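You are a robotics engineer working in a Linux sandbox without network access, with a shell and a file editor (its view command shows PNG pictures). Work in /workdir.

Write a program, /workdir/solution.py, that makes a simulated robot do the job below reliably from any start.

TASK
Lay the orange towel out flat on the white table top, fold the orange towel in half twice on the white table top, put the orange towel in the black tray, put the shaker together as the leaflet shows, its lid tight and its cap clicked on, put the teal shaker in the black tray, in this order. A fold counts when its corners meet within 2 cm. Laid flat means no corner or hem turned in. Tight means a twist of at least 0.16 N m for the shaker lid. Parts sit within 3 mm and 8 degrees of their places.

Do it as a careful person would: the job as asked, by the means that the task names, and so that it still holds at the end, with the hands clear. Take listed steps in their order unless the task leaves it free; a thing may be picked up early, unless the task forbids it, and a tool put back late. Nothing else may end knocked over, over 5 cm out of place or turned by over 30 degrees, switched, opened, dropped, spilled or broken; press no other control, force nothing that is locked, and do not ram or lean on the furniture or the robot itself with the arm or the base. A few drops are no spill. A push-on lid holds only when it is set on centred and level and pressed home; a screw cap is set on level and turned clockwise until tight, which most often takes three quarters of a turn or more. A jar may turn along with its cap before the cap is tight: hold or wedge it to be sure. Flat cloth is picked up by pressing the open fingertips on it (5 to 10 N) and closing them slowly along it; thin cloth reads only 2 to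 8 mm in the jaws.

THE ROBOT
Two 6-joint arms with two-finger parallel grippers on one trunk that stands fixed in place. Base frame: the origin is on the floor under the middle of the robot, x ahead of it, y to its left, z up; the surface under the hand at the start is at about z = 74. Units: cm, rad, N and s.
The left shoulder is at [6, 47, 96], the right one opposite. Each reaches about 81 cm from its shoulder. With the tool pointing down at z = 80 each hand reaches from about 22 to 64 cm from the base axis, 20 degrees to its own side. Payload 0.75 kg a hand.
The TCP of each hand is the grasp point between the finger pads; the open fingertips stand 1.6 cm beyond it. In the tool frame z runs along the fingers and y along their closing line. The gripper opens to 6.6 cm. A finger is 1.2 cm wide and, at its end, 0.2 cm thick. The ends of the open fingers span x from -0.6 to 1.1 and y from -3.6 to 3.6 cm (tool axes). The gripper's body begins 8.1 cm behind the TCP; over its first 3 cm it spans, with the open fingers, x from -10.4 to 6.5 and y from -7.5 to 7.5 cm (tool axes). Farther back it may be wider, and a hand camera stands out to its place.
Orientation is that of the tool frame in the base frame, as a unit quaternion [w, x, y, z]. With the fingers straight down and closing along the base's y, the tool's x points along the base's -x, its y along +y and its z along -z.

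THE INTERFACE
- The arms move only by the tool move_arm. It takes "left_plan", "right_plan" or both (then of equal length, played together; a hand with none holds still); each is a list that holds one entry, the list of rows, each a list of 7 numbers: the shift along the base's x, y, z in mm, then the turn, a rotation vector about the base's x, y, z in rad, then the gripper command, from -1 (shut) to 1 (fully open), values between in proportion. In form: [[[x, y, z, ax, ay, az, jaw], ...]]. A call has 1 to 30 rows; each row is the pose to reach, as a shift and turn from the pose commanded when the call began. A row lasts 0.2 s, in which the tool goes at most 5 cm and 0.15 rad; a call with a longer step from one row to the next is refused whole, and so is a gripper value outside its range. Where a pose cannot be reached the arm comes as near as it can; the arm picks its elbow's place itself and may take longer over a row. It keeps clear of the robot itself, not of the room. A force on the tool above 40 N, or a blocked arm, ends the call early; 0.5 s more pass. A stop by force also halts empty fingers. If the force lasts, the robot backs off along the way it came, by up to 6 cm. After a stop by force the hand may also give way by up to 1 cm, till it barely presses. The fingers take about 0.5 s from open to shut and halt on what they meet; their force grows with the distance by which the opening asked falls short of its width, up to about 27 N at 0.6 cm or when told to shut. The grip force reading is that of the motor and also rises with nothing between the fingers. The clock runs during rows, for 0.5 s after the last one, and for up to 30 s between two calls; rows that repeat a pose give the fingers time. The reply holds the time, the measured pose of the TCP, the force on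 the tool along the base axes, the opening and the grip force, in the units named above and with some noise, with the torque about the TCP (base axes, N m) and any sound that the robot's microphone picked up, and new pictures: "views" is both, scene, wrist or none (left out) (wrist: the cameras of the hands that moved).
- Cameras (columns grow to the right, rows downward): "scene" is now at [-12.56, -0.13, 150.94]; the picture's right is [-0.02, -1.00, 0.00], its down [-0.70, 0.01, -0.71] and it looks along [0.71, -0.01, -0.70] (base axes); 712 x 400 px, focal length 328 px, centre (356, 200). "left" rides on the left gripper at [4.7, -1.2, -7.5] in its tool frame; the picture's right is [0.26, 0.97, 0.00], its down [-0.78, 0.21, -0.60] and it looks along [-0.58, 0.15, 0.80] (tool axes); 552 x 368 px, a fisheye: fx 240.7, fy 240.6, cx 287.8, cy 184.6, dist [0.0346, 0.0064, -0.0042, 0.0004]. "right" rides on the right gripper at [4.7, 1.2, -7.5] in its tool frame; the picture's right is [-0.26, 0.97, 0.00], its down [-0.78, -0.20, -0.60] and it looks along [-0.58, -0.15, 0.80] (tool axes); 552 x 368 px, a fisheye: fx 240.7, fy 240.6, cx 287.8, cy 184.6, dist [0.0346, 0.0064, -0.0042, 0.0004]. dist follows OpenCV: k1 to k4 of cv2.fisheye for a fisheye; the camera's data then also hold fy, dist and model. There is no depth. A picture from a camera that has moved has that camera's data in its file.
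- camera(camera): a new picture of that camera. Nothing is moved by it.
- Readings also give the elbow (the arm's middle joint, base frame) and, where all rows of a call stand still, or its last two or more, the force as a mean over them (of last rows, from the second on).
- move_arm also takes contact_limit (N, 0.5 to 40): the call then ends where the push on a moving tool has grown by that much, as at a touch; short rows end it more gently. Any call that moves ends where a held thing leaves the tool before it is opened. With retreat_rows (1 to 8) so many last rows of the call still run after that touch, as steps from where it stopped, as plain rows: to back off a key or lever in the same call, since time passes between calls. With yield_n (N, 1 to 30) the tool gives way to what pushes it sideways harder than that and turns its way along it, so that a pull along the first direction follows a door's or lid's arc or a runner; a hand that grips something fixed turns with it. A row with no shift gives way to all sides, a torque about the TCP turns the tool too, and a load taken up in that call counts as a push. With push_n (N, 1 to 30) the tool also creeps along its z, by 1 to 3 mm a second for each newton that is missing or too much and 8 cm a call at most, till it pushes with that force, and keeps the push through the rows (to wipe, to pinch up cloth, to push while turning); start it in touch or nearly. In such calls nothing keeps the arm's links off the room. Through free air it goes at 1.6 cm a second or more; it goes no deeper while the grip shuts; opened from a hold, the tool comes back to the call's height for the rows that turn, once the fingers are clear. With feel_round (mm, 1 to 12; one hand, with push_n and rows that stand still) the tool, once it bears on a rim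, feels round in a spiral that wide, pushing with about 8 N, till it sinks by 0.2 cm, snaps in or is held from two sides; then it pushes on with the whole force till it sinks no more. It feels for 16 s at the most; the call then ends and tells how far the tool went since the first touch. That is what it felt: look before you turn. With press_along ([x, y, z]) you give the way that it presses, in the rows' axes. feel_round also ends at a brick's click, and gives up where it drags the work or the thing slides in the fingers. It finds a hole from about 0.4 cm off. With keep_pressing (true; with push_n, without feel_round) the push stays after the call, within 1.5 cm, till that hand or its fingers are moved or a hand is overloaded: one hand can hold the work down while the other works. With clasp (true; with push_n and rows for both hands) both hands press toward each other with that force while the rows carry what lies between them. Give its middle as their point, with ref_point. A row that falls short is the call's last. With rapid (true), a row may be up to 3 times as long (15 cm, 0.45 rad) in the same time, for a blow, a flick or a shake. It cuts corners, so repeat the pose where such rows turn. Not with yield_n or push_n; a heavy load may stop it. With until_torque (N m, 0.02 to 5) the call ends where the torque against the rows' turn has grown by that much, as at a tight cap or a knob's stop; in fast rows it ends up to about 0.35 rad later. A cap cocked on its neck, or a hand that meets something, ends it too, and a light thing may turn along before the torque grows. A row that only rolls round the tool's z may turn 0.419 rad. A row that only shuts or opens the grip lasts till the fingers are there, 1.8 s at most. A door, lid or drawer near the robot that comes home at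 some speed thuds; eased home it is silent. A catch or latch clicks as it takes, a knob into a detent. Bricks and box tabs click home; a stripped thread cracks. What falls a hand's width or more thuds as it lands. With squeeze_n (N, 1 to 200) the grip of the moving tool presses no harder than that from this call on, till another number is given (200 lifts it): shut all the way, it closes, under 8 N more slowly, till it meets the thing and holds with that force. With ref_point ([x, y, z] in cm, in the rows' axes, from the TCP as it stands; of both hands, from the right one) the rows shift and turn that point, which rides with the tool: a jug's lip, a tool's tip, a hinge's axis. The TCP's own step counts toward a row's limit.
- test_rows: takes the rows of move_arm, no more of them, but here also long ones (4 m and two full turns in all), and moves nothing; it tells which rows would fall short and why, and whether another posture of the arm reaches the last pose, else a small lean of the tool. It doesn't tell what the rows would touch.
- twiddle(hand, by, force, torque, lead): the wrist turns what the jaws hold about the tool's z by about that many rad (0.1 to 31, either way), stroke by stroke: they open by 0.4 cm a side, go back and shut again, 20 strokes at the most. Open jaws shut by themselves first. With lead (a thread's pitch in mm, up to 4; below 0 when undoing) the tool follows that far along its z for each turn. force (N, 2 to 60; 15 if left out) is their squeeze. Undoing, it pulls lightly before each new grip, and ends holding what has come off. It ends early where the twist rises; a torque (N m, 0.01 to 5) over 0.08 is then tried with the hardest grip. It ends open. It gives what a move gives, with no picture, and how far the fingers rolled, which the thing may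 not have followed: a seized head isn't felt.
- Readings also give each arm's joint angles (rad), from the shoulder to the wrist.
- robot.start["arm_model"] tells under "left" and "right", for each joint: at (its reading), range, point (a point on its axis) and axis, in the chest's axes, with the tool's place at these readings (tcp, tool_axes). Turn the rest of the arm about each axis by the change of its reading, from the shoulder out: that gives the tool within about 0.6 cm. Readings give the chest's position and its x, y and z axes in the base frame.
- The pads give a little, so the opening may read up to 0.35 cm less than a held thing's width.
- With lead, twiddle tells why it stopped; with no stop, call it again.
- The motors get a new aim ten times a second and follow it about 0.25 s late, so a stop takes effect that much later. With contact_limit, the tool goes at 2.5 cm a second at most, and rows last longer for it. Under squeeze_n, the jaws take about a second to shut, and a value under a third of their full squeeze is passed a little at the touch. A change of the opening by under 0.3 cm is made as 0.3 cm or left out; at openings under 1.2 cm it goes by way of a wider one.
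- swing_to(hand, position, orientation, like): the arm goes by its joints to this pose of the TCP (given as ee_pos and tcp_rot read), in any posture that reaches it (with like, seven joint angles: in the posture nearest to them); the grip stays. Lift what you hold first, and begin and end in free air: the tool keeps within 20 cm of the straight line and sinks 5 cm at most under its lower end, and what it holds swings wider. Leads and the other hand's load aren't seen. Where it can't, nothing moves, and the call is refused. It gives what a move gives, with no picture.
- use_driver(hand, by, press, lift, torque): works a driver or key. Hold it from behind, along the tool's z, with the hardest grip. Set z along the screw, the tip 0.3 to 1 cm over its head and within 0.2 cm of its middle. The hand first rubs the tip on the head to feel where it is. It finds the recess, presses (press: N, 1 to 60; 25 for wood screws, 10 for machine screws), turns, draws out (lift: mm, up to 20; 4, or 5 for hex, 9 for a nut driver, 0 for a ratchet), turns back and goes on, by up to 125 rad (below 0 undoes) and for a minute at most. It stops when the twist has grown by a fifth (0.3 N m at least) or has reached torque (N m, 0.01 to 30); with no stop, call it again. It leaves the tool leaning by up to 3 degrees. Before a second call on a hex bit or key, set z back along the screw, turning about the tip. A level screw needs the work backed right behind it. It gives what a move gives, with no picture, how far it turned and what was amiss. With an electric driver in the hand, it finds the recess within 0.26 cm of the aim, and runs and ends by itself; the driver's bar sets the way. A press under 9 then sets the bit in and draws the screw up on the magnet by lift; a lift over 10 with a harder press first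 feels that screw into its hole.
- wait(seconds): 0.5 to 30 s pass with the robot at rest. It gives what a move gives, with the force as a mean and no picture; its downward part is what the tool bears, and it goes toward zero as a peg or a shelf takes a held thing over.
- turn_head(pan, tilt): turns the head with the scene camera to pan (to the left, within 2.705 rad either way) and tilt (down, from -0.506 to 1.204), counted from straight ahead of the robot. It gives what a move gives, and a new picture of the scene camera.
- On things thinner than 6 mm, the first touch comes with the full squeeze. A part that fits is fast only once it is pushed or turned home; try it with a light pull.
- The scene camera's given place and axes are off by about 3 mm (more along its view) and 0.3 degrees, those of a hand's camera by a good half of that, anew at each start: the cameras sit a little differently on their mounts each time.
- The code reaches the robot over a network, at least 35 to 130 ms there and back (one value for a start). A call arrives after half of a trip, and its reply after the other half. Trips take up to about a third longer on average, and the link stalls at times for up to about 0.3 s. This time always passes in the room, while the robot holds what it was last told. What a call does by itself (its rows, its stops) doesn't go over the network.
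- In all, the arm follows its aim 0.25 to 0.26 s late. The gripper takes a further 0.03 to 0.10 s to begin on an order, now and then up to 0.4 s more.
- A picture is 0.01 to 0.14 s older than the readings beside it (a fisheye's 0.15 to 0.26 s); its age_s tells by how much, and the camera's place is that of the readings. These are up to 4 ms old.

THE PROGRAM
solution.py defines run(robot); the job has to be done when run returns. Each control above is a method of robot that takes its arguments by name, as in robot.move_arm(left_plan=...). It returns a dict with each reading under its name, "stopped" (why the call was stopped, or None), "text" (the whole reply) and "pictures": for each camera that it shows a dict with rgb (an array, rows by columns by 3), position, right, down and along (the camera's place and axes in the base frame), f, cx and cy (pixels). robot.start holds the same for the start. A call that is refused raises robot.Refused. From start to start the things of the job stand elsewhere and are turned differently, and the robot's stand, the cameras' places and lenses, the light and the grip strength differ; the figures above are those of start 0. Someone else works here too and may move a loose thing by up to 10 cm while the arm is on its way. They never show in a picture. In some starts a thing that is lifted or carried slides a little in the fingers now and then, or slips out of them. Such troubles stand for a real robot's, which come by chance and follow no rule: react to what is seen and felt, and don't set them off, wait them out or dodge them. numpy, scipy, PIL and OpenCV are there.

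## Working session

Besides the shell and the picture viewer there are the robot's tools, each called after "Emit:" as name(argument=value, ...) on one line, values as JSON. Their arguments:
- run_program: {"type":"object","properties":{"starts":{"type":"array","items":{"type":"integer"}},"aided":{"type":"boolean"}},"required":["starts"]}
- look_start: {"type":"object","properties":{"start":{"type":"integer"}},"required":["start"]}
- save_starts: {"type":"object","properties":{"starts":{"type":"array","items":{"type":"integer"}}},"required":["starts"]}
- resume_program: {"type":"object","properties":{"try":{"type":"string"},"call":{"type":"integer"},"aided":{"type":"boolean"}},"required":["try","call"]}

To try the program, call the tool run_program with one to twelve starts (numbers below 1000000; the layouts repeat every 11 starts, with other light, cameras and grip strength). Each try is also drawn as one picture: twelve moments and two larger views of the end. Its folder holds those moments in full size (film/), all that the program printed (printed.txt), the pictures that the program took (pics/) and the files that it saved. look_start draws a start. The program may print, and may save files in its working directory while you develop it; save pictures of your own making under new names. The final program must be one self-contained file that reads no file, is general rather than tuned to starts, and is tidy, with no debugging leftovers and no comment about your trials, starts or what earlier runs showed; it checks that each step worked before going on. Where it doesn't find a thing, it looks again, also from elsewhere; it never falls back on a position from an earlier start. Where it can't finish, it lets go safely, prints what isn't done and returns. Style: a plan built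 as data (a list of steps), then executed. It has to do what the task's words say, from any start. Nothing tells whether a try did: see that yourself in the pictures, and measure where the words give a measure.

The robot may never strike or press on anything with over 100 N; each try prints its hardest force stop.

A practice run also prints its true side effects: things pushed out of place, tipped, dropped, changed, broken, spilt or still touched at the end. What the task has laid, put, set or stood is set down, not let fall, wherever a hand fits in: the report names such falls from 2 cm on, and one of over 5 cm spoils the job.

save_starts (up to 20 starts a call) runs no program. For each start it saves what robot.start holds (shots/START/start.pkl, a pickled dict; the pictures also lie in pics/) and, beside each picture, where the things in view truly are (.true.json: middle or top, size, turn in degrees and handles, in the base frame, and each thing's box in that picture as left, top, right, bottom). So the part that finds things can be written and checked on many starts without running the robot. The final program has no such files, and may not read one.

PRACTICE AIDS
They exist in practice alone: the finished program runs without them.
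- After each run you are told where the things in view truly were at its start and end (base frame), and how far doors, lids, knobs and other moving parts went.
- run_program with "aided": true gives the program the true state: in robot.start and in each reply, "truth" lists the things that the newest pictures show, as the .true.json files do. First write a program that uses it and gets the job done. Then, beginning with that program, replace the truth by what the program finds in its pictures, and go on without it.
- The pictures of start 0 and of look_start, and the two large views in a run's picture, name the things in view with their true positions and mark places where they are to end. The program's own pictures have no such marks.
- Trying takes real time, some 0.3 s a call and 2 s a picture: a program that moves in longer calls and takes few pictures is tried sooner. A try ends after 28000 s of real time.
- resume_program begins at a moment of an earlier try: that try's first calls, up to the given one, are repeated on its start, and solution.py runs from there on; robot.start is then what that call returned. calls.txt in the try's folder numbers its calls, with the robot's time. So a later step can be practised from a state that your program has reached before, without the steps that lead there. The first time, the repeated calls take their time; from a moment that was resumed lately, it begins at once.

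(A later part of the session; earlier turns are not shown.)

```bash
cd /workdir && cat src/c_see.py src/d_bench.py
```

```text
# ---------------------------------------------------------------- seeing

WHITE, GREY, WIRE, BLACK, YELLOW, ORANGE, TEAL, HIDDEN = range(8)


def disc(radius):
    return cv2.getStructuringElement(cv2.MORPH_ELLIPSE, (2 * int(round(radius)) + 1,) * 2)


def colours(view):
    """A label for each pixel, judged against the white of the table."""
    rgb = cv2.GaussianBlur(view.rgb.astype(np.float32), (0, 0), 0.6)
    light = rgb.mean(2)
    plain = np.ptp(rgb, axis=2) <= 0.3 * rgb.max(2)
    bright = plain & (light >= 0.75 * np.percentile(light[plain], 98))
    r, g, b = np.moveaxis(rgb / np.median(rgb[bright], axis=0), 2, 0)
    top, low = np.maximum(np.maximum(r, g), b), np.minimum(np.minimum(r, g), b)
    labels = np.where((low > 0.62) & (top - low < 0.2 * top), WHITE, GREY).astype(np.uint8)
    thin = cv2.morphologyEx(low, cv2.MORPH_BLACKHAT, disc(7)) > 0.13
    wire = cv2.morphologyEx((thin & (top - low < 0.12)).astype(np.uint8), cv2.MORPH_CLOSE, disc(3))
    labels[wire > 0] = WIRE
    dark = (top < 0.5) & (top - low < 0.11)
    labels[cv2.morphologyEx(dark.astype(np.uint8), cv2.MORPH_OPEN, disc(3)) > 0] = BLACK
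    warm = (r - b > 0.33 * r) & (r - b > 0.1) & (r > 0.9 * g)
    labels[warm] = np.where(g - b > 0.64 * (r - b), YELLOW, ORANGE)[warm]
    labels[(g - r > 0.32 * g) & (g - r > 0.045) & (abs(b - g) < 0.2 * g)] = TEAL
    if view.fisheye:
        rows, columns = np.indices(labels.shape)
        labels[np.hypot(columns - view.centre[0], rows - view.centre[1]) > 1.08 * view.focal[0]] = HIDDEN
    return labels


def paint(image, outlines, value=1):
    """Fill the solid that runs through these projected cross-sections."""
    fixed = np.round(np.clip(outlines, -3000, 3000) * 16).astype(np.int32)
    for a, b in zip(fixed, fixed[1:]):
        cv2.fillConvexPoly(image, cv2.convexHull(np.vstack([a, b])), value, cv2.LINE_8, 4)
    return image


def finger_sections(opening):
    """Cross-sections that enclose each finger, in the tool frame."""
    shape = ((1.75, 0.7, 0.5), (0.0, 1.1, 1.3), (-2.0, 1.6, 2.6), (-4.0, 2.2, 5.0), (-6.0, 2.6, 6.0))
    return [np.array([[(PAD + x, side * (opening / 2 + y), z) for x in (-half, 0, half) for y in (-0.2, depth)]
                      for z, half, depth in shape]) for side in (-1, 1)]


def labelled(view):
    """The colour labels of a view, with the hand's own fingers marked as hiding things."""
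    if view.labels is None:
        view.labels = colours(view)
        if view.hand is not None:
            p, R, opening = view.hand
            for sections in finger_sections(opening):
                paint(view.labels, view.project(p + sections @ R.T), HIDDEN)
    return view.labels


class Part:
    """A part of the shaker: a solid of revolution, given by (radius, height) from its foot."""

    CIRCLE = np.array([heading(a) for a in range(0, 360, 9)])

    def __init__(self, name, colour, profile, width, tips, hole=0.0):
        self.name, self.colour, self.hole = name, colour, hole
        self.width, self.tips = width, tips       # where it is gripped: how wide, and how far up
        self.profile = np.array(profile, float)
        self.radius, self.height = self.profile.max(0)
        self.extent = self.radius + (2.4 if hole else 0.0)      # the ring has an eye on its side

    def outlines(self, view, foot, axes, profile):
        circles = profile[:, :1, None] * self.CIRCLE + profile[:, 1:, None] * UP
        return view.project(foot + circles @ axes.T)

    def mask(self, view, foot, axes, corner, size, zoom, grow=0.0):
        def in_crop(profile):
            return (self.outlines(view, foot, axes, profile) - corner + 0.5) * zoom - 0.5

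        middle = np.array([0.0, self.height / 2])
        profile = self.profile + grow * np.sign(self.profile - middle) * [1, 0.7]
        image = paint(np.zeros((size[1] * zoom, size[0] * zoom), np.uint8), in_crop(profile))
        if self.hole and not grow:
            ends = in_crop(np.array([(self.hole, 0.0), (self.hole, self.height)]))
            image[paint(0 * image, ends[[0, 0]]) & paint(0 * image, ends[[1, 1]]) > 0] = 0
        return image

    def evidence(self, view):
        """+1 where the part's colour is seen, -1 where it surely is not, 0 where it may be hidden."""
        vote = np.zeros(8, np.float32)
        vote[[WHITE, ORANGE] if self.colour == TEAL else [WHITE, GREY, WIRE, ORANGE]] = -1
        vote[self.colour] = 1
        return vote[labelled(view)]

    def crop(self, view, foot, axes, margin):
        outline = self.outlines(view, foot, axes, self.profile).reshape(-1, 2)
        pad = 2 + margin * view.focal[0] / norm(foot + self.height * axes[:, 2] - view.p)
        corner = np.clip(outline.min(0) - pad, 0, view.rgb.shape[1::-1]).astype(int)
        size = np.clip(outline.max(0) + pad, 0, view.rgb.shape[1::-1]).astype(int) - corner
        if size.min() < 3:
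            return None
        return corner, size, self.evidence(view)[corner[1]:corner[1] + size[1], corner[0]:corner[0] + size[0]]

    def fit(self, view, foot, axes=np.eye(3), free=np.eye(6)[:2], reach=1.0, fine=0.02):
        """Shift and tilt the part along the `free` twists until its outline covers its colour."""
        crop = self.crop(view, foot, axes, reach + 0.3)
        if crop is None:
            return foot, axes
        corner, size, evidence = crop
        zoom = int(np.clip(260 // size.max(), 2, 6))
        evidence = cv2.resize(evidence, None, fx=zoom, fy=zoom)

        def pose(x):
            twist = x @ free
            return foot + twist[:3], expm(twist[3:]) @ axes

        def cover(x):
            return cv2.sumElems(evidence * self.mask(view, *pose(x), corner, size, zoom))[0]

        x, step = np.zeros(len(free)), reach / 2
        best = cover(x)
        ways = [s * w for w in np.eye(len(free)) for s in (1, -1)]
        while step > fine:
            trials = [x + step * way for way in ways if abs(x + step * way).max() <= reach]
            covers = [cover(trial) for trial in trials]
            if max(covers) > best:
                x, best = trials[int(np.argmax(covers))], max(covers)
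            else:
                step /= 2
        return pose(x)

    def match(self, view, foot, axes=np.eye(3)):
        """How well the part explains the picture there (1 at best), and how much of it is in sight."""
        crop = self.crop(view, foot, axes, 1.2)
        if crop is None:
            return 0.0, 0.0
        corner, size, evidence = crop
        evidence = cv2.resize(evidence, None, fx=2, fy=2, interpolation=cv2.INTER_NEAREST)
        inside = self.mask(view, foot, axes, corner, size, 2) > 0
        around = (self.mask(view, foot, axes, corner, size, 2, grow=0.9) > 0) & ~inside
        hits, misses = (evidence[inside] > 0).sum(), (evidence[inside] < 0).sum()
        whole = cv2.contourArea(cv2.convexHull(
            self.outlines(view, foot, axes, self.profile).reshape(-1, 2).astype(np.float32)))
        shown = cv2.contourArea(cv2.convexHull(np.argwhere(inside))) / 4 / whole if inside.any() else 0.0
        return (hits / max(hits + misses + (evidence[around] > 0).sum(), 1),
                min(shown, 1.0) * (hits + misses) / max(inside.sum(), 1))

    def likely(self, views, grid, allowed):
        """A few places on the table where the views show a patch of the part's colour and size."""
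        radius, level = self.profile[np.argmax(self.profile[:, 0] + 0.1 * self.profile[:, 1])]
        level = min(level, self.height - 0.4)
        span = np.arange(-int((radius + 2) / grid.step), int((radius + 2) / grid.step) + 1) * grid.step
        r = np.hypot(span[:, None], span)
        inside = (r < radius + 0.05) & (r > self.hole - 0.15)
        around = (r < self.hole - 0.9) | (r > radius + 0.9) & (r < radius + 2)
        kernel = inside / inside.sum() - 0.8 * around / around.sum()
        score = sum(cv2.filter2D(grid.seen(view, np.maximum(self.evidence(view), 0), TABLE + level), -1, kernel)
                    for view in views) * allowed
        peaks = np.argwhere((score == ndimage.maximum_filter(score, int(3 / grid.step))) & (score > 0.12))
        return [grid.points[i, j] for i, j in sorted(peaks, key=lambda k: -score[tuple(k)])[:4]]

    def find(self, views, grid, allowed=True):
        """Where the part stands on the table, or None."""
        found = []
        for foot in self.likely(views, grid, allowed):
            def clearness(view):
                match, sight = self.match(view, foot)
                return match * sight ** 2 / norm(view.p - foot)

            best = max(views, key=clearness)
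            foot = self.fit(best, foot, reach=2.0 if self.height > 5 else 1.0)[0]
            matches, sights = np.array([self.match(view, foot) for view in views]).T
            weights = sights ** 2 / np.array([norm(view.p - foot) for view in views])
            if sights.max() > 0.55:
                found.append((matches @ weights / weights.sum(), foot))
        score, foot = max(found, key=lambda f: f[0], default=(0.0, None))
        self.score = score
        return foot if score > 0.44 else None


class Grid:
    """Cells on the table top, rows along x and columns along y."""

    def __init__(self, xs, ys, step):
        self.step = step
        self.points = np.stack(np.meshgrid(np.arange(*xs, step), np.arange(*ys, step), TABLE, indexing="ij"),
                               -1)[:, :, 0]

    @classmethod
    def around(cls, point, reach, step=0.2):
        return cls((point[0] - reach, point[0] + reach), (point[1] - reach, point[1] + reach), step)

    def seen(self, view, image, z=TABLE):
        return view.sample(image.astype(np.float32), view.project(self.points + (z - TABLE) * UP))

    def place(self, cells):
        """The table points of (column, row) pairs, as OpenCV lists them."""
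        cells = np.asarray(cells, float)
        return self.points[0, 0] + self.step * np.stack([cells[..., 1], cells[..., 0], 0 * cells[..., 0]], -1)

    def value(self, image, points):
        cells = np.round((np.asarray(points)[..., :2] - self.points[0, 0, :2]) / self.step).astype(int)
        cells = np.clip(cells, 0, np.array(image.shape) - 1)
        return image[cells[..., 0], cells[..., 1]]


def largest(mask):
    count, parts, stats, _ = cv2.connectedComponentsWithStats(mask.astype(np.uint8), connectivity=4)
    return parts == 1 + np.argmax(stats[1:, cv2.CC_STAT_AREA]) if count > 1 else mask > 1


BOTTLE = Part("bottle", TEAL, [(2.6, 0), (2.85, 0.4), (2.85, 6), (2.85, 12.6), (2.52, 12.7), (2.52, 15)],
              width=5.04, tips=13.1)
BALL = Part("ball", WIRE, [(0.8, 0), (1.6, 0.8), (1.9, 1.8), (1.6, 2.8), (0.8, 3.6)], width=3.7, tips=0.8)
RING = Part("ring", YELLOW, [(2.95, 0), (2.95, 0.8)], width=5.9, tips=0.12, hole=2.68)
STRAINER = Part("strainer", YELLOW, [(2.1, 0), (2.1, 0.8), (2.55, 0.8), (2.55, 1.0), (0.55, 1.0), (0.55, 2.2)],
                width=1.1, tips=1.1)
LID = Part("lid", BLACK, [(2.96, 0), (2.92, 2.0), (2.5, 2.8), (1.8, 3.35), (1.05, 3.65), (1.05, 4.7)],
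           width=2.1, tips=3.75)
CAP = Part("cap", YELLOW, [(1.42, 0), (1.42, 1.6)], width=2.85, tips=0.45)
PARTS = (BOTTLE, BALL, RING, STRAINER, LID, CAP)


# ---------------------------------------------------------------- the bench

# (position, camera bearing, lean, bearing of the lean) from which the hands look the table over
OUTLOOKS = {
    "left": [((33, 30, 102), 0, 0, 0), ((42, 45, 98), -60, 10, -60), ((30, 38, 104), -20, 22, 0),
             ((50, 45, 100), -85, 12, -130), ((48, 24, 99), 20, 18, -40), ((30, 20, 98), 15, 15, 100),
             ((38, 14, 99), 55, 12, -45), ((42, 12, 100), -20, 30, -45)],
    "right": [((33, -28, 102), 20, 8, 20), ((45, -35, 98), 60, 20, 80), ((30, -35, 100), -40, 10, -10),
              ((48, -22, 97), 30, 20, 30), ((52, -15, 98), 85, 20, 40), ((40, -5, 98), 45, 30, 55),
              ((30, -8, 96), 20, 15, 100), ((38, -10, 95), 70, 10, 20)]}
TOWEL = (44.6, 29.4)
HIGH = 97.0               # at this height a hand passes over everything on the table
BODY = np.array([(x, y, z) for x in (-10.4, -6, -2, 2, 6.5) for y in (-7.5, -3.7, 0, 3.7, 7.5)
                 for z in (-8.1, -12.0, -17.0)])


def hand_points(p, R, opening):
    fingers = [(PAD + x * half, side * (opening / 2 + y * depth), z)
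               for z, half, depth in ((TIP, 0.6, 0.3), (0.0, 0.8, 0.9), (-2.0, 1.2, 1.9), (-5.0, 2.0, 3.6))
               for side in (-1, 1) for x in (-1, 1) for y in (0, 1)]
    return p + np.vstack([fingers, BODY]) @ R.T


class Bench:
    """What is known about the things on the table, and moves that keep clear of them."""

    def __init__(self, rig):
        self.rig = rig
        self.grid = Grid((15, 70), (-70, 50), 0.25)
        self.places = {}          # part: its foot, while it stands free on the table
        self.inset = None         # for each cell, how far it lies inside the white top
        self.tray = None          # middle, bearing of the long axis, length, width

    # -- looking

    def park(self, *arms):
        routes = {}
        for arm in arms or self.rig.arms:
            home = np.array([25.0, 55.0 * arm.sign, 104.0])
            if norm(arm.p - home) > 2:
                self.rise(arm)
                routes[arm] = [(home, tool())]
        if routes:
            self.rig.follow(routes, speed=20)

    def tour(self, arm, outlooks):
        shots = []
        for p, *orientation in outlooks:
            self.rig.move(arm, p, tool(*orientation), speed=18, hold=2)
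            shots.append((arm, arm.q, self.rig.picture(arm.side)))
        self.park(arm)
        return shots

    def look_around(self):
        self.park()
        shots = self.tour(self.rig.left, [OUTLOOKS["left"][k] for k in (0, 4, 7, 5)])
        return [arm.view(picture, q) for arm, q, picture in shots] + [self.rig.scene()]

    def map_table(self, scene):
        labels = labelled(scene)
        white = largest(cv2.morphologyEx((self.grid.seen(scene, labels == WHITE) > 0.5).astype(np.uint8),
                                         cv2.MORPH_OPEN, disc(6)))
        top = cv2.fillConvexPoly(np.zeros(white.shape, np.uint8), cv2.convexHull(cv2.findNonZero(
            white.astype(np.uint8))), 1)
        top = cv2.erode(top, disc(3))         # the camera also sees the top's edges
        self.inset = ndimage.distance_transform_edt(top) * self.grid.step
        self.find_tray(scene)

    def find_tray(self, scene):
        grid = Grid((self.grid.points[..., 0][self.inset > 0].min() + 1, 90), (-75, 50), 0.25)
        light = scene.rgb.max(2)
        white = np.percentile(self.grid.seen(scene, light)[self.inset > 0], 70)
        dark = (light < 0.5 * white) & (np.ptp(scene.rgb, axis=2) < 0.2 * white)
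        dark = ndimage.binary_fill_holes(grid.seen(scene, dark, TABLE + 2.0) > 0.5)
        cells = largest(cv2.morphologyEx(dark.astype(np.uint8), cv2.MORPH_OPEN, disc(12)))
        if cells.sum() * grid.step ** 2 < 400:
            raise Trouble("the tray is not to be seen")
        a, b, c, _ = grid.place(cv2.boxPoints(cv2.minAreaRect(cv2.findNonZero(cells.astype(np.uint8)))))
        length, width = sorted([b - a, c - b], key=norm, reverse=True)
        self.tray = ((a + c) / 2, wrap(bearing(length), 180), norm(length), norm(width))

    def find_parts(self, views, parts):
        """Note where these parts stand; tell whether all were found."""
        allowed = (self.inset > 0.5) & (self.off_tray(self.grid.points) > -1)
        for part in parts:
            self.places.pop(part, None)
            foot = part.find(views, self.grid, allowed)
            if foot is not None:
                self.places[part] = foot
        return all(part in self.places for part in parts)

    # -- free room

    def inset_at(self, points):
        return self.grid.value(self.inset, points)

    def off_tray(self, points):
        middle, along, length, width = self.tray
        own = abs((points - middle) @ turn(UP, along))
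        return np.maximum(own[..., 0] - length / 2, own[..., 1] - width / 2)

    def zone(self):
        """The near right corner of the stretch of table on which the towel is laid out."""
        points = self.grid.points
        near = points[..., 0][self.inset > 0].min() + 4.0
        tray = points[(self.off_tray(points) < 0) & (points[..., 0] < near + TOWEL[1] + 2)]
        return np.array([near, max(tray[:, 1].max() + 3.0, -0.5 * TOWEL[0] - 3), TABLE])

    def off_zone(self, points):
        low = self.zone()
        return np.maximum(low - points, points - low - [TOWEL[1], TOWEL[0], 0.0])[..., :2].max(-1)

    def room(self, points, but=None):
        """How far each point is from the nearest part."""
        room = np.full(points.shape[:-1], 99.0)
        for part, foot in self.places.items():
            if part is not but:
                beside = np.linalg.norm((points - foot)[..., :2], axis=-1) - part.extent
                room = np.minimum(room, np.maximum(beside, points[..., 2] - foot[2] - part.height))
        return room

    def hand_room(self, p, R, opening, but=None):
        return self.room(hand_points(p, R, opening), but).min()

    # -- moving

    def rise(self, arm, height=HIGH, **options):
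        """Straight up, leaning or drawing in as far as the arm's reach asks."""
        if arm.p[2] > height - 1:
            return True
        inward = -heading(arm.outward(arm.p))
        for back in range(0, 30, 2):
            p = at(arm.p, height) + back * inward
            if arm.solve(p, arm.R, arm.q) is not None:
                break
        first = at(arm.p, min(arm.p[2] + 4, height))
        route = [(first, arm.R)] if arm.solve(first, arm.R, arm.q) is not None else []
        return self.rig.follow({arm: route + [(p, arm.R)]}, **options)

    def go(self, arm, p, R, opening=None):
        """Take the empty hand to a pose, over the top if the direct way is not clear."""
        poses = glide([arm.pose(), (p, R)], 20)
        if (min(self.hand_room(*pose, FULL_OPENING) for pose in poses) > 1.5
                and min(arm.p[2], p[2]) > TABLE + 7):
            return self.rig.move(arm, p, R, speed=16, opening=opening)
        self.rise(arm, speed=16)
        inward = -heading(arm.outward(p))
        above = next((q for q in (at(p, max(p[2], HIGH)) + back * inward for back in range(0, 30, 2))
                      if arm.reaches(q, R, 0.3)), p)
        return self.rig.follow({arm: [(above, R), (p, R)]}, speed=16, opening=opening)


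def calibrate(job):
    rig, bench = job.rig, job.bench
    rig.follow({arm: [((25, 55 * arm.sign, 104), tool())] for arm in rig.arms}, speed=18, opening=FULL_OPENING)
    scene = rig.call("turn_head", pan=0.0, tilt=0.8)["pictures"]["scene"]
    shots = [shot for arm in rig.arms for shot in bench.tour(arm, OUTLOOKS[arm.side])]
    calibration = Calibration(rig, shots, scene)
    calibration.fit((12, 6, 3, 1.5, 0.8, 0.8))
    views = calibration.views()
    bench.map_table(views[-1])
    bench.find_parts(views, PARTS)
    bare = bench.grid.seen(views[-1], labelled(views[-1]) == WHITE) > 0.5
    spots = bench.grid.points[ndimage.distance_transform_edt(bare & (bench.inset > 0)) * bench.grid.step > 4.5]
    for arm, wanted in ((rig.left, (33, 2)), (rig.right, (45, -18)), (rig.right, (32, -8))):
        for spot in sorted(spots[::7], key=lambda s: norm(s[:2] - wanted)):
            R = tool(arm.outward(spot))
            if bench.hand_room(at(spot, TABLE + 2), R, FULL_OPENING) > 2.5 and arm.reaches(spot, R):
                bench.go(arm, at(spot, TABLE + 5), R, opening=0)
                for z in TABLE + np.arange(2.8, -0.5, -0.7):
                    rig.move(arm, at(spot, z), R, speed=3, free=False)
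                    if arm.p[2] > z + 0.45:
                        calibration.touches.append((arm, arm.q))
                        break
                rig.move(arm, at(spot, TABLE + 8), R, opening=FULL_OPENING)
                break
        if arm is rig.left:
            bench.park(arm)
    bench.park()
    agreeing = calibration.fit((0.8, 0.8))
    if min(agreeing.values()) < 20:
        raise Trouble("the cameras do not agree")
    views = calibration.views()
    bench.map_table(views[-1])
    bench.find_parts(views, PARTS)
```

```bash
cd /workdir && cat src/e_parts.py src/f_towel.py src/h_plan.py
```

```text
# ---------------------------------------------------------------- picking and placing parts

def grip_pose(part, foot, R):
    """Where the TCP is when the fingertips hold the part standing at `foot`."""
    middle = foot + (part.tips + 0.4) * UP - R @ [PAD, 0.0, TIP - 0.4]
    return middle + max(0.0, foot[2] + part.tips - lowest_tip(middle, R, 0.0)) * UP


def gape(part):
    return min(part.width + (1.6 if part is STRAINER else 2.4), FULL_OPENING)


def grip_axes(bench, part, foot, yaws=None):
    """The most upright tool that reaches the part and leaves the hand room."""
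    arm = bench.rig.left
    outward = arm.outward(foot)
    best = []
    for lean in range(0, 34, 3):
        for yaw in (yaws or [outward + k for k in range(-80, 81, 10)]):
            R = tool(yaw, lean, outward)
            p = grip_pose(part, foot, R)
            if abs(wrap(yaw - outward)) < (100 if lean == 0 or yaws else 25) and all(
                    arm.reaches(p + up * UP, R, 0.6) for up in (0, 6)):
                room = min(bench.hand_room(p + up * UP, R, FULL_OPENING, but=part) for up in (0, 4))
                best.append((min(room, 2.0) - 0.03 * lean - 0.004 * abs(wrap(yaw - outward)), room, R))
        if best and max(room for _, room, _ in best) > 1.0:
            break
    if not best:
        raise Trouble(f"the {part.name} is out of reach")
    return max(best, key=lambda b: b[0])[2]


def ring_eye(view, foot):
    """The bearing of the ring's eye from its middle."""
    yellow = (labelled(view) == YELLOW).astype(np.float32)
    bearings = np.arange(-180, 180, 3)
    eyes = foot + 0.4 * UP + np.array([4.1 * heading(b) + 1.05 * Part.CIRCLE for b in bearings])
    cover = view.sample(yellow, view.project(eyes)).mean(1)
    return float(bearings[np.argmax(ndimage.gaussian_filter1d(cover, 1.0, mode="wrap"))])


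def spot_again(bench, part, view):
    """Note where a hand's view shows the part now; None if it does not show it."""
    grid = Grid.around(bench.places[part], 13, 0.25)
    foot = part.find([view], grid, bench.inset_at(grid.points) > 0)
    if foot is not None:
        bench.places[part] = foot
    return foot


def holds(arm, part):
    return part.width - 0.7 < arm.opening < part.width + 0.4


def approach(bench, part):
    """Bring the open hand just over the part, following it if it has moved; give the grip pose."""
    rig, arm = bench.rig, bench.rig.left
    foot, view, stage, R = bench.places[part], None, 0, None
    for _ in range(8):
        if stage < 2:
            eye = ring_eye(view, foot) if view and part is RING else None
            R = grip_axes(bench, part, foot, None if eye is None else [
                eye + off + back for off in range(-40, 41, 10) for back in (0, 180)])
        p = grip_pose(part, foot, R)
        over = (part.height - part.tips + (3.5 if stage == 0 else 0.7)) * UP
        if stage == 0:
            bench.go(arm, p + over, R, opening=FULL_OPENING)
        else:
            rig.settle(arm, p + over, R, within=0.15)
        view = rig.look(arm)
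        seen = spot_again(bench, part, view)
        if seen is None:
            return None
        shift, foot = norm(seen - foot), seen
        if stage and shift < 0.5:
            return grip_pose(part, foot, R), R
        stage = 0 if shift > 2.0 else stage + 1
    return None


def pick(job, part):
    """Take a part off the table with the left hand and lift it a little."""
    rig, bench, arm = job.rig, job.bench, job.rig.left
    for _ in range(5):
        if part not in bench.places and not bench.find_parts(bench.look_around(), job.loose()):
            if part not in bench.places:
                continue
        pose = approach(bench, part)
        if pose is None:
            del bench.places[part]
            continue
        p, R = pose
        rig.settle(arm, at(p, arm.p[2]), R, opening=gape(part))
        rig.settle(arm, p, R, speed=4, within=0.1)
        rig.grip([arm], 0.0, rows=3, squeeze_n=200)
        held = arm.R.T @ (bench.places[part] - arm.p), arm.R.T
        if holds(arm, part) and rig.move(arm, arm.p + 1.5 * UP, speed=5) and holds(arm, part):
            del bench.places[part]
            job.held = (part, *held)
            return
        rig.grip([arm], FULL_OPENING, rows=3)
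        rig.move(arm, p + (part.height - part.tips + 4) * UP, R)
    raise Trouble(f"the {part.name} could not be picked up")


def carry(job, p, R, speed=10.0):
    """Take the held part to a pose of the hand, no higher than the things in between ask."""
    rig, bench, arm = job.rig, job.bench, job.rig.left
    part, foot, axes = job.held
    rim = foot + part.extent * Part.CIRCLE[::4] @ axes.T
    for height in np.arange(max(arm.p[2], p[2]), 112, 1.0):
        ends = [(at(arm.p, height), arm.R), (at(p, height), R)]
        if all(min(bench.hand_room(*pose, part.width), bench.room(pose[0] + rim @ pose[1].T).min()) > 0.9
               for pose in glide(ends, 30)[1:-2]):
            break
    if not rig.follow({arm: ends + [(p, R)]}, speed=speed) or not holds(arm, part):
        raise Trouble(f"the {part.name} slipped from the fingers")


def put_down(job, spot, R):
    """Stand the held part on the table."""
    rig, bench, arm = job.rig, job.bench, job.rig.left
    part, foot, _ = job.held
    p = spot - R @ foot
    carry(job, p + 1.5 * UP, R)
    rig.move(arm, p - 0.25 * UP, R, speed=2, free=False)
    rig.grip([arm], gape(part), rows=4)
    job.held = None
    bench.places[part] = spot
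    rig.move(arm, p + (part.height - part.tips + 1.0) * UP, R, speed=5)
    rig.move(arm, arm.p + 2.5 * UP, R, opening=FULL_OPENING)
    if spot_again(bench, part, rig.look(arm)) is None:
        del bench.places[part]


def turned_for(job, spot):
    """The held part's tool, turned about the upright so as to reach the spot with most room."""
    bench, arm = job.bench, job.rig.left
    part, foot, _ = job.held
    swing = wrap(arm.outward(spot) - arm.outward(arm.p))
    options = []
    for extra in range(-90, 91, 15):
        R = turn(UP, swing + extra) @ arm.R
        p = spot - R @ foot
        if -R[:, 0] @ heading(arm.outward(spot)) > -0.5 and all(arm.reaches(p + up * UP, R, 0.3) for up in (0, 7)):
            options.append((min(bench.hand_room(p, R, FULL_OPENING), 2.0) - 0.004 * abs(swing + extra), R))
    if not options:
        raise Trouble(f"the {part.name} cannot be stood at {np.round(spot)}")
    return max(options, key=lambda o: o[0])[1]


def parking(bench, part):
    """A free spot beside the towel's stretch: the bottle's far out, the others' clear of the bottle."""
    points = bench.grid.points
    reach = np.linalg.norm((points - bench.rig.left.kin.shoulder)[..., :2], axis=-1)
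    room = bench.room(points, but=part) - part.extent
    beside = bench.off_zone(points) - part.extent
    fits = np.minimum(bench.inset - part.extent - 0.8, beside - 3.0)
    cost = 30 * np.maximum(-fits, 0) + 1000 * (reach > 55.0) + 30 * np.maximum(1.0 - room, 0)
    if part is BOTTLE:
        cost += 3 * np.maximum(9.0 - beside, 0) + np.maximum(2.5 - room, 0) ** 2 - 0.1 * points[..., 0]
    else:
        cost += np.maximum(4.0 - room, 0) ** 2 + 0.3 * np.maximum(6.0 - beside, 0) + 0.08 * points[..., 0]
        cost += np.maximum(reach + part.extent - 50.0, 0)
        if BOTTLE in bench.places:
            cost += 10 * np.maximum(12.5 - np.linalg.norm(points - bench.places[BOTTLE], axis=-1), 0)
    return points[np.unravel_index(np.argmin(cost), cost.shape)]


def in_the_way(bench):
    return [part for part, foot in bench.places.items()
            if bench.off_zone(foot) < part.radius + (7.0 if part is BOTTLE else 2.3)]


def make_room(job):
    """Stand the parts of the shaker clear of the stretch that the towel needs, the bottle as late as may be."""
    bench = job.bench

    def blocked(part):
        foot = bench.places[part]
        R = grip_axes(bench, part, foot)
        return bench.hand_room(grip_pose(part, foot, R), R, FULL_OPENING, but=part) < 1.0

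    for _ in range(3):
        if len(bench.places) < len(PARTS):
            bench.find_parts(bench.look_around(), PARTS)
    for _ in range(len(PARTS) + 2):
        if in_the_way(bench):
            part = min(in_the_way(bench), key=lambda p: (blocked(p), p is BOTTLE, -p.extent))
            pick(job, part)
            spot = parking(bench, part)
            put_down(job, spot, turned_for(job, spot))
    if len(bench.places) < len(PARTS):
        bench.find_parts(bench.look_around(), PARTS)


# ---------------------------------------------------------------- seeing the towel

CLOTH = 0.45              # the thickness of the towel


class Corner:
    """A square corner of the towel's outline, with the two hems that leave it."""

    def __init__(self, point, hems, flaw):
        self.point, self.hems, self.flaw = point, hems, flaw
        self.inward = unit(hems[0] + hems[1])


def line_through(points):
    middle = points.mean(0)
    way = np.linalg.eigh((points - middle).T @ (points - middle))[1][:, -1]
    return middle, way, float(np.sqrt((np.cross(points - middle, way) ** 2).sum(1).mean()))


def crossing(a, a_way, b, b_way):
    return a + a_way * np.cross(b - a, b_way)[2] / np.cross(a_way, b_way)[2]


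class Outline:
    """The towel's silhouette in one view, as if it all lay at one height."""

    def __init__(self, view, grid, height=CLOTH):
        labels, z = labelled(view), TABLE + height
        self.grid = grid
        orange = (grid.seen(view, labels == ORANGE, z) > 0.5).astype(np.uint8)
        warmth = cv2.GaussianBlur(grid.seen(view, view.rgb @ [1.0, 0.0, -1.0], z), (0, 0), 1.0)
        warmer = 2 * warmth > cv2.dilate(warmth, disc(5)) + cv2.erode(warmth, disc(5))
        self.cells = ndimage.binary_fill_holes(largest(
            cv2.erode(orange, disc(1)) | cv2.dilate(orange, disc(2)) & warmer))
        self.area = self.cells.sum() * grid.step ** 2
        self.points, self.true = np.zeros((0, 3)), np.zeros(0, bool)
        if self.area > 10:
            cells = self.cells.astype(np.uint8)
            self.points = grid.place(cv2.findContours(cells, cv2.RETR_EXTERNAL, cv2.CHAIN_APPROX_NONE)[0][0][:, 0])
            open_table = grid.seen(view, cv2.erode(np.isin(labels, (WHITE, GREY, WIRE, ORANGE, YELLOW))
                                                   .astype(np.uint8), disc(3)), z)
            self.true = grid.value(np.pad(open_table[2:-2, 2:-2], 2), self.points) > 0.9

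    def corners(self, hem=4.5):
        """The square corners whose two hems run straight over open table."""
        count, span = len(self.points), int(hem / self.grid.step / 1.1)
        if count < 4 * span:
            return []
        before, after = (unit(np.roll(self.points, k, 0) - self.points) for k in (span, -span))
        sharp = (before * after).sum(1) - 9 * (np.cross(before, after)[:, 2] > 0)
        found = []
        for k in np.nonzero((sharp == ndimage.maximum_filter1d(sharp, span, mode="wrap")) & (sharp > -0.6))[0]:
            stretches = [(k + way * np.arange(span // 5, span)) % count for way in (-1, 1)]
            if min(self.true[s].mean() for s in stretches) < 0.6:
                continue
            (a, a_way, a_rough), (b, b_way, b_rough) = (line_through(self.points[s[self.true[s]]]) for s in stretches)
            if abs(a_way @ b_way) > 0.55:
                continue
            point = crossing(a, a_way, b, b_way)
            hems = unit([a - point, b - point])
            blunt = np.linalg.norm(self.points - point, axis=1).min()
            flaw = 1.5 * abs(hems[0] @ hems[1]) + 3 * max(a_rough, b_rough) + 0.7 * blunt
            if all(norm(point - other.point) > 2 for other in found):
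                found.append(Corner(point, hems, flaw))
        return found

    def tip(self, way, near=None):
        """The spot of the outline that sticks out farthest this way, taken as a corner; None if none is seen."""
        points = self.points[self.true]
        if near is not None:
            points = points[np.linalg.norm(points - near, axis=1) < 7]
        if len(points) < 10:
            return None
        point = points[np.argmax(points @ way)]
        square = [corner for corner in self.corners() if norm(corner.point - point) < 2 and corner.flaw < 1.2]
        if square:
            return square[0]
        cloth = self.grid.points[self.cells]
        inward = bearing((cloth[np.linalg.norm(cloth - point, axis=1) < 5] - point).mean(0))
        return Corner(point, [heading(inward - 45), heading(inward + 45)], 2.0)

    def rectangle(self):
        """The four-sided figure that fits the outline, near left corner first, then clockwise from above."""
        if self.area < 100:
            return None
        box = self.grid.place(cv2.boxPoints(cv2.minAreaRect(cv2.findNonZero(self.cells.astype(np.uint8)))))
        middle = box.mean(0)
        box = np.array(sorted(box, key=lambda p: -(bearing(p - middle) - 179) % 360))
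        points = self.points[self.true]
        for band in (2.0, 0.8):
            lines = []
            for a, b in zip(box, np.roll(box, -1, 0)):
                along, off = (points - a) @ unit(b - a), abs(np.cross(points - a, unit(b - a))[:, 2])
                near = points[(off < band) & (along > 1) & (along < norm(b - a) - 1)]
                lines.append(line_through(near)[:2] if len(near) > 15 else (a, unit(b - a)))
            box = np.array([crossing(*lines[k - 1], *lines[k]) for k in range(4)])
        return box

    def misfit(self, box):
        """By how much the outline strays from the figure, at its corners or along its sides."""
        points = self.points[self.true]
        sides = [abs(np.cross(points - a, unit(b - a))[:, 2]) for a, b in zip(box, np.roll(box, -1, 0))]
        corners = np.linalg.norm(self.points[:, None] - box, axis=2).min(0)
        return max(np.percentile(np.min(sides, 0), 98), 0.7 * corners.max())


def hanging(scene, point, facing):
    """The towel where it hangs in the upright plane through this point: spots, which are cloth, their brightness."""
    across, up = np.meshgrid(np.arange(-24, 24, 0.2), np.arange(TABLE - point[2] - 4, 0, 0.2))
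    spots = point + across[..., None] * np.cross(UP, facing) + up[..., None] * UP
    pixels = scene.project(spots)
    cloth = scene.sample(largest(labelled(scene) == ORANGE).astype(np.float32), pixels) > 0.5
    return spots, cloth, np.log(scene.sample(scene.rgb[..., 0].astype(np.float32), pixels) + 1)


def front_flap(scene, middle):
    """To which side (+1 left, -1 right) the front one of the two flaps under the taut diagonal hangs.

    The front flap's hem runs on as a line beyond the notch between the two tips.
    """
    _, cloth, light = hanging(scene, middle, heading(0))
    low = np.where(cloth.any(0), cloth.argmax(0), len(cloth))
    half = len(low) // 2
    tips = np.array([np.argmin(low[:half]), half + np.argmin(low[half:])])
    notch = tips[0] + np.argmax(low[tips[0]:tips[1] + 1])
    if low[notch] - low[tips].max() < 10:
        return 1 if np.argmin(low) > half else -1
    rise, run = np.gradient(cv2.GaussianBlur(light, (0, 0), 1.0))
    inside = cv2.erode(cloth.astype(np.uint8), disc(4))

    def line(way, offset):
        (dx, dy, _), steps = heading(way), np.arange(8, 45)
        cells = [low[notch] + steps * dy + offset * dx, notch + steps * dx - offset * dy]
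        return abs(ndimage.map_coordinates((rise * dx - run * dy) * inside, cells, order=1).mean())

    strengths = [max(line(bearing([notch - tip, low[notch] - low[tip]]) + off, offset)
                     for off in range(-12, 13, 2) for offset in range(-3, 4)) for tip in tips]
    print('   flaps', strengths, low[notch] - low[tips])
    return 1 if strengths[1] > strengths[0] else -1


# ---------------------------------------------------------------- the plan

class Job:
    def __init__(self, robot):
        self.rig = Rig(robot)
        self.bench = Bench(self.rig)
        self.held = None          # the part in the left hand, its foot and its axes in the tool frame
        self.fitted = []
        self.twists = {}          # arm: how far its hand is turned against the corner that it holds
        self.last_way = 0         # the towel was last laid toward the robot (-1) or away from it (+1)

    def loose(self):
        return [part for part in PARTS if part not in self.fitted]
```

```bash
cd /workdir && cat src/g_cloth.py
```

```text
# ---------------------------------------------------------------- handling the towel

WORK = Grid((22, 80), (-60, 42), 0.2)


class Pinch:
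    """How a hand takes hold of cloth: where its fingertips meet, and from which opening.

    At an edge one finger rests on the cloth; the hand shifts by `pin` as it closes,
    so that this finger stays put while the other sweeps the hem up.
    """

    def __init__(self, spot, R, opening, pin):
        self.spot, self.R, self.opening, self.pin = spot, R, opening, pin

    def start(self):
        """The TCP when the open fingertips just touch the table."""
        p = self.spot - self.pin - self.R @ TIPS
        return p + (TABLE - lowest_tip(p, self.R, self.opening)) * UP

    def overhang(self, bench):
        """How far the hand stands out behind the towel's stretch, where the leaflet leans back."""
        points = hand_points(self.start(), self.R, self.opening) - bench.zone()
        return (points[:, 0] - 0.3 * points[:, 2]).max() - TOWEL[1] - 2.5

    def fits(self, bench, arm):
        points = hand_points(self.start(), self.R, self.opening)
        return (all(arm.reaches(self.start() + up * UP, self.R, 0.6) for up in (-0.6, 7.0))
                and bench.room(points).min() > 0.5 and bench.off_tray(points[points[:, 2] < TABLE + 4]).min() > 0.2)


def corner_pinch(bench, arm, corner):
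    """The best way for this hand to take the corner, with its cost; None if there is none."""
    options, outward = [], arm.outward(corner.point)
    for off in range(-180, 180, 15):
        yaw = bearing(corner.inward) + off
        swing = abs(wrap(yaw - outward))
        closing = heading(yaw + 90) * np.sign(heading(yaw + 90) @ corner.inward)
        edgewise = min(1.0, 1.42 * closing @ corner.inward)
        for lean in range(0, 37 if swing < 40 else 13, 4) if swing < 150 else ():
            pinch = Pinch(corner.point + (1.8 + 0.7 * edgewise) * corner.inward,
                          tool(yaw, lean, yaw + 180 * (swing > 90)), 5.5 - 1.9 * edgewise, 1.2 * edgewise * closing)
            if pinch.fits(bench, arm):
                options.append((0.01 * lean + 0.001 * swing + 0.001 * abs(off) + 0.3 * (off % 45 > 0) + 0.3 * edgewise
                                + 0.1 * max(pinch.overhang(bench), 0), pinch))
                break
    return min(options, key=lambda option: option[0], default=None)


def has_cloth(arm):
    return 0.1 < arm.opening < 3.0


def hover(job, pinches):
    """Bring the open hands over their pinches and give what their cameras see."""
    for arm, pinch in pinches.items():
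        job.bench.go(arm, pinch.start() + 6 * UP, pinch.R, opening=FULL_OPENING)
    return {arm: job.rig.look(arm) for arm in pinches}


def corner_near(view, point, inward, height=CLOTH):
    """The corner that a close view shows at about this place, or None."""
    corners = [corner for corner in Outline(view, Grid.around(point, 11), height).corners()
               if corner.inward @ inward > 0.8 and norm(corner.point - point) < 2.5]
    return min(corners, key=lambda corner: corner.flaw, default=None)


def pinch_up(job, pinches):
    """Press the open fingertips on the cloth, close them slowly and lift; tell whether all hands hold it."""
    rig = job.rig
    for arm, pinch in pinches.items():
        rig.move(arm, pinch.start() + 1.5 * UP, pinch.R, opening=pinch.opening)
    rig.follow({arm: [(pinch.start() + 1.5 * UP, pinch.R)] for arm, pinch in pinches.items()})
    rig.follow({arm: [(pinch.start() - 0.6 * UP, pinch.R)] for arm, pinch in pinches.items()}, speed=2, free=False)
    for _ in range(3):
        shut = min(1 - arm.opening / pinch.opening for arm, pinch in pinches.items())
        shares = np.minimum(1, np.arange(max(shut, 0) + 0.1, 1.25, 0.1))
        if rig.send({arm: (arm.aims([(pinch.start() - 0.6 * UP + share * pinch.pin, pinch.R, None) for share in shares]),
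                           [jaw_for(pinch.opening * (1 - share)) for share in shares])
                     for arm, pinch in pinches.items()}, free=False, squeeze_n=200):
            break
    rig.follow({arm: [(arm.p + 2.5 * UP, arm.R)] for arm in pinches}, speed=5)
    return all(has_cloth(arm) for arm in pinches)


def let_go(job, arms, opening=4.5):
    job.rig.grip(arms, opening, rows=6)
    job.rig.follow({arm: [(arm.p + 5 * UP, arm.R)] for arm in arms}, speed=5)


def tow(job, routes, speed=8.0):
    """Move hands that hold cloth."""
    if not job.rig.follow(routes, speed=speed) or not all(has_cloth(arm) for arm in routes):
        raise Trouble("the towel slipped from the fingers")


def survey(job, height=CLOTH):
    """The towel's outline with both hands out of the picture."""
    job.bench.park()
    return Outline(job.rig.scene(), WORK, height)


def take_corners(job, corners):
    """Pinch a corner with each of these hands, aiming anew from close by."""
    def pinches():
        options = {arm: corner and corner_pinch(job.bench, arm, corner) for arm, corner in corners.items()}
        if not all(options.values()):
            raise Trouble("a corner of the towel cannot be got at")
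        return {arm: option[1] for arm, option in options.items()}

    for _ in range(3):
        corners = {arm: Outline(view, Grid.around(corners[arm].point, 12)).tip(-corners[arm].inward, corners[arm].point)
                   for arm, view in hover(job, pinches()).items()}
        pinch_up(job, pinches())
        for arm, corner in corners.items():
            job.twists[arm] = wrap(bearing(-arm.R[:, 0]) - bearing(corner.inward))
        print('   close', [(c.point, round(c.flaw, 2), round(job.twists[a]), a.opening) for a, c in corners.items()])
        corners = {arm: corner for arm, corner in corners.items() if not has_cloth(arm)}
        if not corners:
            return
    raise Trouble("a corner of the towel was missed")


# ---------------------------------------------------------------- spreading the towel

def zone_point(bench, x, y, z):
    """A point counted from the middle of the near edge of the towel's stretch."""
    return bench.zone() + [x, TOWEL[0] / 2 + y, z]


def true_corners(outline, flaw=1.2):
    return sorted((corner for corner in outline.corners() if corner.flaw < flaw), key=lambda corner: corner.flaw)


def trail(job, arm):
    """Hang the towel from one hand and trail its lowest point, always a corner, onto the table; give that."""
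    side = arm.sign
    hang, way = at((job.bench.zone()[0] + 7, -13 * side), TABLE), heading(70 * side)

    def over(along, up):
        return arm.touching(hang + along * way + up * UP)

    first = at(arm.tips + 4 * side * heading(90), max(arm.tips[2] + 12, TABLE + 14))
    tow(job, {arm: [arm.touching(first), over(22, 46), over(12, 57), over(0, 57)]}, speed=11)
    job.rig.call("wait", seconds=1.5)
    spots, cloth, _ = hanging(job.rig.scene(), arm.tips, heading(bearing(hang)))
    length = np.clip(arm.tips[2] - spots[cloth][:, 2].min(initial=arm.tips[2]), 30, 52)
    print('   hangs', length)
    tow(job, {arm: [over(0, length + 1), over(12, length - 4), over(32, length - 19)]})
    return Outline(job.rig.scene(), WORK).tip(-way)


def abreast(job, x, z, span, way):
    """Poses side by side, each hand turned as its corner will lie: the cloth beyond (-1), between (0) or before them."""
    poses = {}
    for arm in job.rig.arms:
        point = zone_point(job.bench, x, arm.sign * span / 2, z)
        swing = wrap(job.twists[arm] - arm.sign * (90 + 45 * way) - arm.outward(point))
        poses[arm] = arm.touching(point, arm.outward(point) + np.clip(swing, -150, 150))
    return poses


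def tow_abreast(job, places, span, way, speed=8.0):
    poses = [abreast(job, x, z, span, way) for x, z in places]
    tow(job, {arm: [pose[arm] for pose in poses] for arm in job.rig.arms}, speed)


def stretch(job, way):
    """Lift the towel with both hands and part them until it is taut; give how far apart they then are."""
    left, right = job.rig.arms
    tow(job, {arm: [(arm.p + max(TABLE + 9 - arm.tips[2], 0) * UP, arm.R)] for arm in job.rig.arms})
    apart = norm((left.tips - right.tips)[:2])
    for span in (26.0, 29.0, 32.0, 35.0, 37.5, 39.5, 41.0, 42.5, 44.0, 46.5, 49.0, 51.0, 52.5):
        if span > min(apart - 3, 37):
            tow_abreast(job, [(18, 31.5)], span, way)
            apart = norm(left.tips - right.tips)
            if apart < span - 0.9:
                break
    return apart


def lay_tips(job):
    """Trail the two corners that hang from the taut diagonal onto the table, the nearer one on top.

    That corner ends a long hem from the farther hand, so the other hand lets go to take it.
    """
    left, right = job.rig.arms
    middle, span = (left.tips + right.tips) / 2, norm(left.tips - right.tips) - 0.5
    job.rig.call("wait", seconds=1.5)
    arm = left if front_flap(job.rig.scene(), middle) > 0 else right
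    tow_abreast(job, [(-3.0, 30.0)], span, 0)
    job.rig.call("wait", seconds=1.0)
    tow_abreast(job, [(-2.5, 25.0), (7.0, 20.5), (20.0, 13.5)], span, 0)
    tow(job, {arm: [arm.touching(zone_point(job.bench, 27.0, 18.0 * arm.sign, 2.5), -90 * arm.sign)]}, speed=6)
    let_go(job, [arm])
    job.bench.park(arm)
    return {arm: Outline(job.rig.scene(), WORK).tip(heading(180 - 25 * arm.sign))}


def lay(job, way):
    """Touch the lower hem down and draw the held one on over it, toward the robot (-1) or away from it (+1)."""
    span = norm(job.rig.left.tips - job.rig.right.tips) - 0.3
    inside = (TOWEL[0] - span) / 2
    length = TOWEL[1] - inside
    end = inside - 0.8 if way < 0 else length - 0.3
    touch = end - way * (length + 3.0)
    tow_abreast(job, [(touch - 4 * way, length + 4)], span, way, speed=7)
    job.rig.call("wait", seconds=1.5)
    tow_abreast(job, [(touch - 4 * way, length + 2), (touch + 9 * way, length - 4), (end - 4 * way, 2.8),
                      (end, 1.0)], span, way)
    let_go(job, job.rig.arms)
    job.last_way = way


def sides(box):
    return np.linalg.norm(box - np.roll(box, -1, 0), axis=1)


def lies_as(outline, depth, length, within):
    """Whether the outline is a clean oblong of this size."""
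    box = outline.rectangle()
    return box is not None and outline.misfit(box) < within and abs(sides(box) - [depth, length] * 2).max() < within


def is_flat(job):
    outline = survey(job)
    return lies_as(outline, TOWEL[1], TOWEL[0], 1.0) and job.bench.inset_at(outline.rectangle()).min() > 1.5


def hold_diagonal(job, outline):
    """Get two opposite corners into the hands and draw the towel taut between them."""
    rig, bench = job.rig, job.bench
    corners = true_corners(outline, 2.0) + [outline.tip(heading(way)) for way in range(0, 360, 30)]
    options = [(corner.flaw + option[0] + 0.3 * (arm is rig.left), arm, corner) for arm in rig.arms
               for corner in corners if corner for option in [corner_pinch(bench, arm, corner)] if option]
    if not options:
        raise Trouble("no edge of the towel can be got at")
    _, arm, corner = min(options, key=lambda option: option[0])
    take_corners(job, {arm: corner})
    for _ in range(3):
        other = rig.other(arm)
        take_corners(job, {other: trail(job, arm)})
        if stretch(job, 0) > np.hypot(*TOWEL) - 4.5:
            return
        tow_abreast(job, [(14, 31.5)], 24, 0)
        rig.grip([arm], 4.5, rows=6)
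        bench.park(arm)
        arm = other
    raise Trouble("no opposite corners of the towel came to hand")


def spread(job):
    """Get the ends of a long hem into the hands, draw it taut and lay the towel down.

    The face that is up as the corners are taken has to come up again, which sets the way of laying.
    """
    bench, (left, right) = job.bench, job.rig.arms
    outline = survey(job)
    hems = [(a.flaw + b.flaw + 1.5 * (way == job.last_way), way, {left: a, right: b})
            for a, b in itertools.permutations(true_corners(outline), 2) for way in (-1, 1)
            if abs(norm(a.point - b.point) - TOWEL[0]) < 2.0 and a.point[1] > b.point[1] + 35
            and min(-way * a.inward[0], -way * b.inward[0]) > 0.3
            and corner_pinch(bench, left, a) and corner_pinch(bench, right, b)]
    if hems:
        _, way, ends = min(hems, key=lambda hem: hem[0])
    else:
        hold_diagonal(job, outline)
        way, ends = -1, lay_tips(job)
    print('way', way)
    take_corners(job, ends)
    if not TOWEL[0] - 9 < stretch(job, way) < TOWEL[0] - 1:
        raise Trouble("the hands do not hold a long hem")
    lay(job, way)


def drop_cloth(job):
    """Lower whatever cloth the hands hold onto the table and let it go."""
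    arms = [arm for arm in job.rig.arms if has_cloth(arm)]
    high = [arm for arm in arms if arm.tips[2] > TABLE + 6]
    if high:
        job.rig.follow({arm: [arm.touching(zone_point(job.bench, x, 12 * arm.sign * (len(arms) - 1), z))
                              for x, z in ((22, min(arm.tips[2] - TABLE, 25)), (6, 3))] for arm in high}, speed=8)
    if arms:
        let_go(job, arms)


# ---------------------------------------------------------------- folding the towel

def page_turn(arm, start, end, yaw):
    """A half circle for the fingertips, so that the cloth rolls over without dragging what lies below."""
    radius, R0, R1 = norm((end - start)[:2]) / 2, arm.R, arm.touching(end, yaw)[1]
    route = []
    for angle in (25, 45, 65, 90, 115, 135, 150, 165, 180):
        c, s, _ = heading(angle)
        point = at((start + end) / 2 - c * (end - start) / 2, end[2] + (TABLE + radius - end[2]) * s)
        R = expm(min(1, angle / 135) * logm(R1 @ R0.T)) @ R0
        route.append((point - R @ TIPS, R) if arm.reaches(point - R @ TIPS, R) else arm.touching(point, yaw))
    return route


def turn_over(job, routes):
    tow(job, {arm: route[:-3] for arm, route in routes.items()}, speed=7)
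    tow(job, {arm: route[-3:] for arm, route in routes.items()}, speed=5)
    let_go(job, list(routes))


SKEW = 0.9


def fold_lengthwise(job):
    """Both hands take the near corners and lay them on the far ones."""
    left, right = job.rig.arms
    box = survey(job).rectangle()
    ahead, across = unit(box[1] + box[2] - box[0] - box[3]), unit(box[0] + box[1] - box[2] - box[3])
    near, far = {left: box[0], right: box[3]}, {left: box[1], right: box[2]}

    def pinches():
        return {arm: Pinch(corner + 2.0 * ahead - 1.5 * arm.sign * across, tool(bearing(ahead) - 90 * arm.sign),
                           3.6, 1.2 * ahead) for arm, corner in near.items()}

    for arm, view in hover(job, pinches()).items():
        seen = corner_near(view, near[arm], unit(ahead - arm.sign * across))
        if seen is None:
            raise Trouble("a corner of the towel is not where it was seen")
        print('near', arm.side, near[arm], seen.point)
        near[arm] = seen.point
    if not pinch_up(job, pinches()):
        raise Trouble("a corner of the towel was missed")
    turn_over(job, {arm: page_turn(arm, pinch.spot, far[arm] - 2.0 * ahead + (SKEW - 1.5 * arm.sign) * across + UP,
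                                   bearing(ahead) - 90 * arm.sign) for arm, pinch in pinches().items()})


def is_strip(job):
    return lies_as(survey(job, 2 * CLOTH), TOWEL[1] / 2 + 0.2, TOWEL[0], 1.2)


def end_pinch(job, box, depth, opening, lean, height):
    """Take the right end of the folded towel in the middle, aiming anew from close by."""
    arm = job.rig.right
    across = unit(box[0] + box[1] - box[2] - box[3])
    ahead = np.cross(across, UP)

    def pinch(corner):
        return {arm: Pinch(corner - 7.5 * ahead + depth * across, tool(bearing(ahead), lean, bearing(across)),
                           opening, 0.57 * depth * across)}

    seen = corner_near(hover(job, pinch(box[2]))[arm], box[2], unit(across - ahead), height)
    print('end', box[2], seen and seen.point)
    if not pinch_up(job, pinch(box[2])):
        raise Trouble("the end of the towel was missed")
    return ahead, across


def fold_crosswise(job):
    """The right hand takes the strip's end, draws the other end within its reach, and lays the one on the other."""
    rig, arm = job.rig, job.rig.right
    box = survey(job, 2 * CLOTH).rectangle()
    ahead, across = end_pinch(job, box, 2.1, 4.0, 8, 2 * CLOTH)
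    start = at(arm.tips, TABLE)
    tow(job, {arm: [arm.touching(start - back * across + up * UP, bearing(ahead))
                    for back, up in ((1, 6), (7, 10), (18, 12))]}, speed=6)
    corners = Outline(rig.scene(), WORK, 2 * CLOTH).corners()
    far = max((c for c in corners if c.inward @ unit(-across - ahead) > 0.8), key=lambda c: c.point[1], default=None)
    if far is None:
        raise Trouble("the left end of the towel is not to be seen")
    across = -max(far.hems, key=lambda hem: abs(hem[1]))
    ahead = np.cross(across, UP)
    print('far', far.point, across, far.flaw)
    end = far.point - 8.0 * ahead - 3.4 * across + 1.6 * UP
    turn_over(job, {arm: page_turn(arm, end - 39 * across, end, bearing(ahead))[1:]})


def is_folded(job):
    return lies_as(survey(job, 3 * CLOTH), TOWEL[1] / 2 + 1.0, TOWEL[0] / 2, 1.6)


def stow_towel(job):
    """Lift the folded towel by its last fold and lay it in the near half of the tray."""
    rig, bench, arm = job.rig, job.bench, job.rig.right
    box = survey(job, 3 * CLOTH).rectangle()
    bench.find_tray(rig.scene())
    ahead, across = end_pinch(job, box, 2.8, 6.0, 12, 3 * CLOTH)
    start = at(arm.tips, TABLE)
    tow(job, {arm: [arm.touching(start + over * across + up * UP, bearing(ahead))
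                    for over, up in ((1, 8), (5, 17), (7, 27))]}, speed=6)
    middle, along, length, _ = bench.tray
    spine = middle - (length / 2 - 6.0) * heading(along)

    def over_tray(places):
        return {arm: [arm.touching(spine + out * heading(along) + up * UP, along + 90) for out, up in places]}

    tow(job, over_tray([(20, 27)]), speed=10)
    rig.call("wait", seconds=1.5)
    tow(job, over_tray([(19.5, 22), (14, 18), (5.5, 10), (0, 2.2)]), speed=6)
    let_go(job, [arm], 5.5)
```

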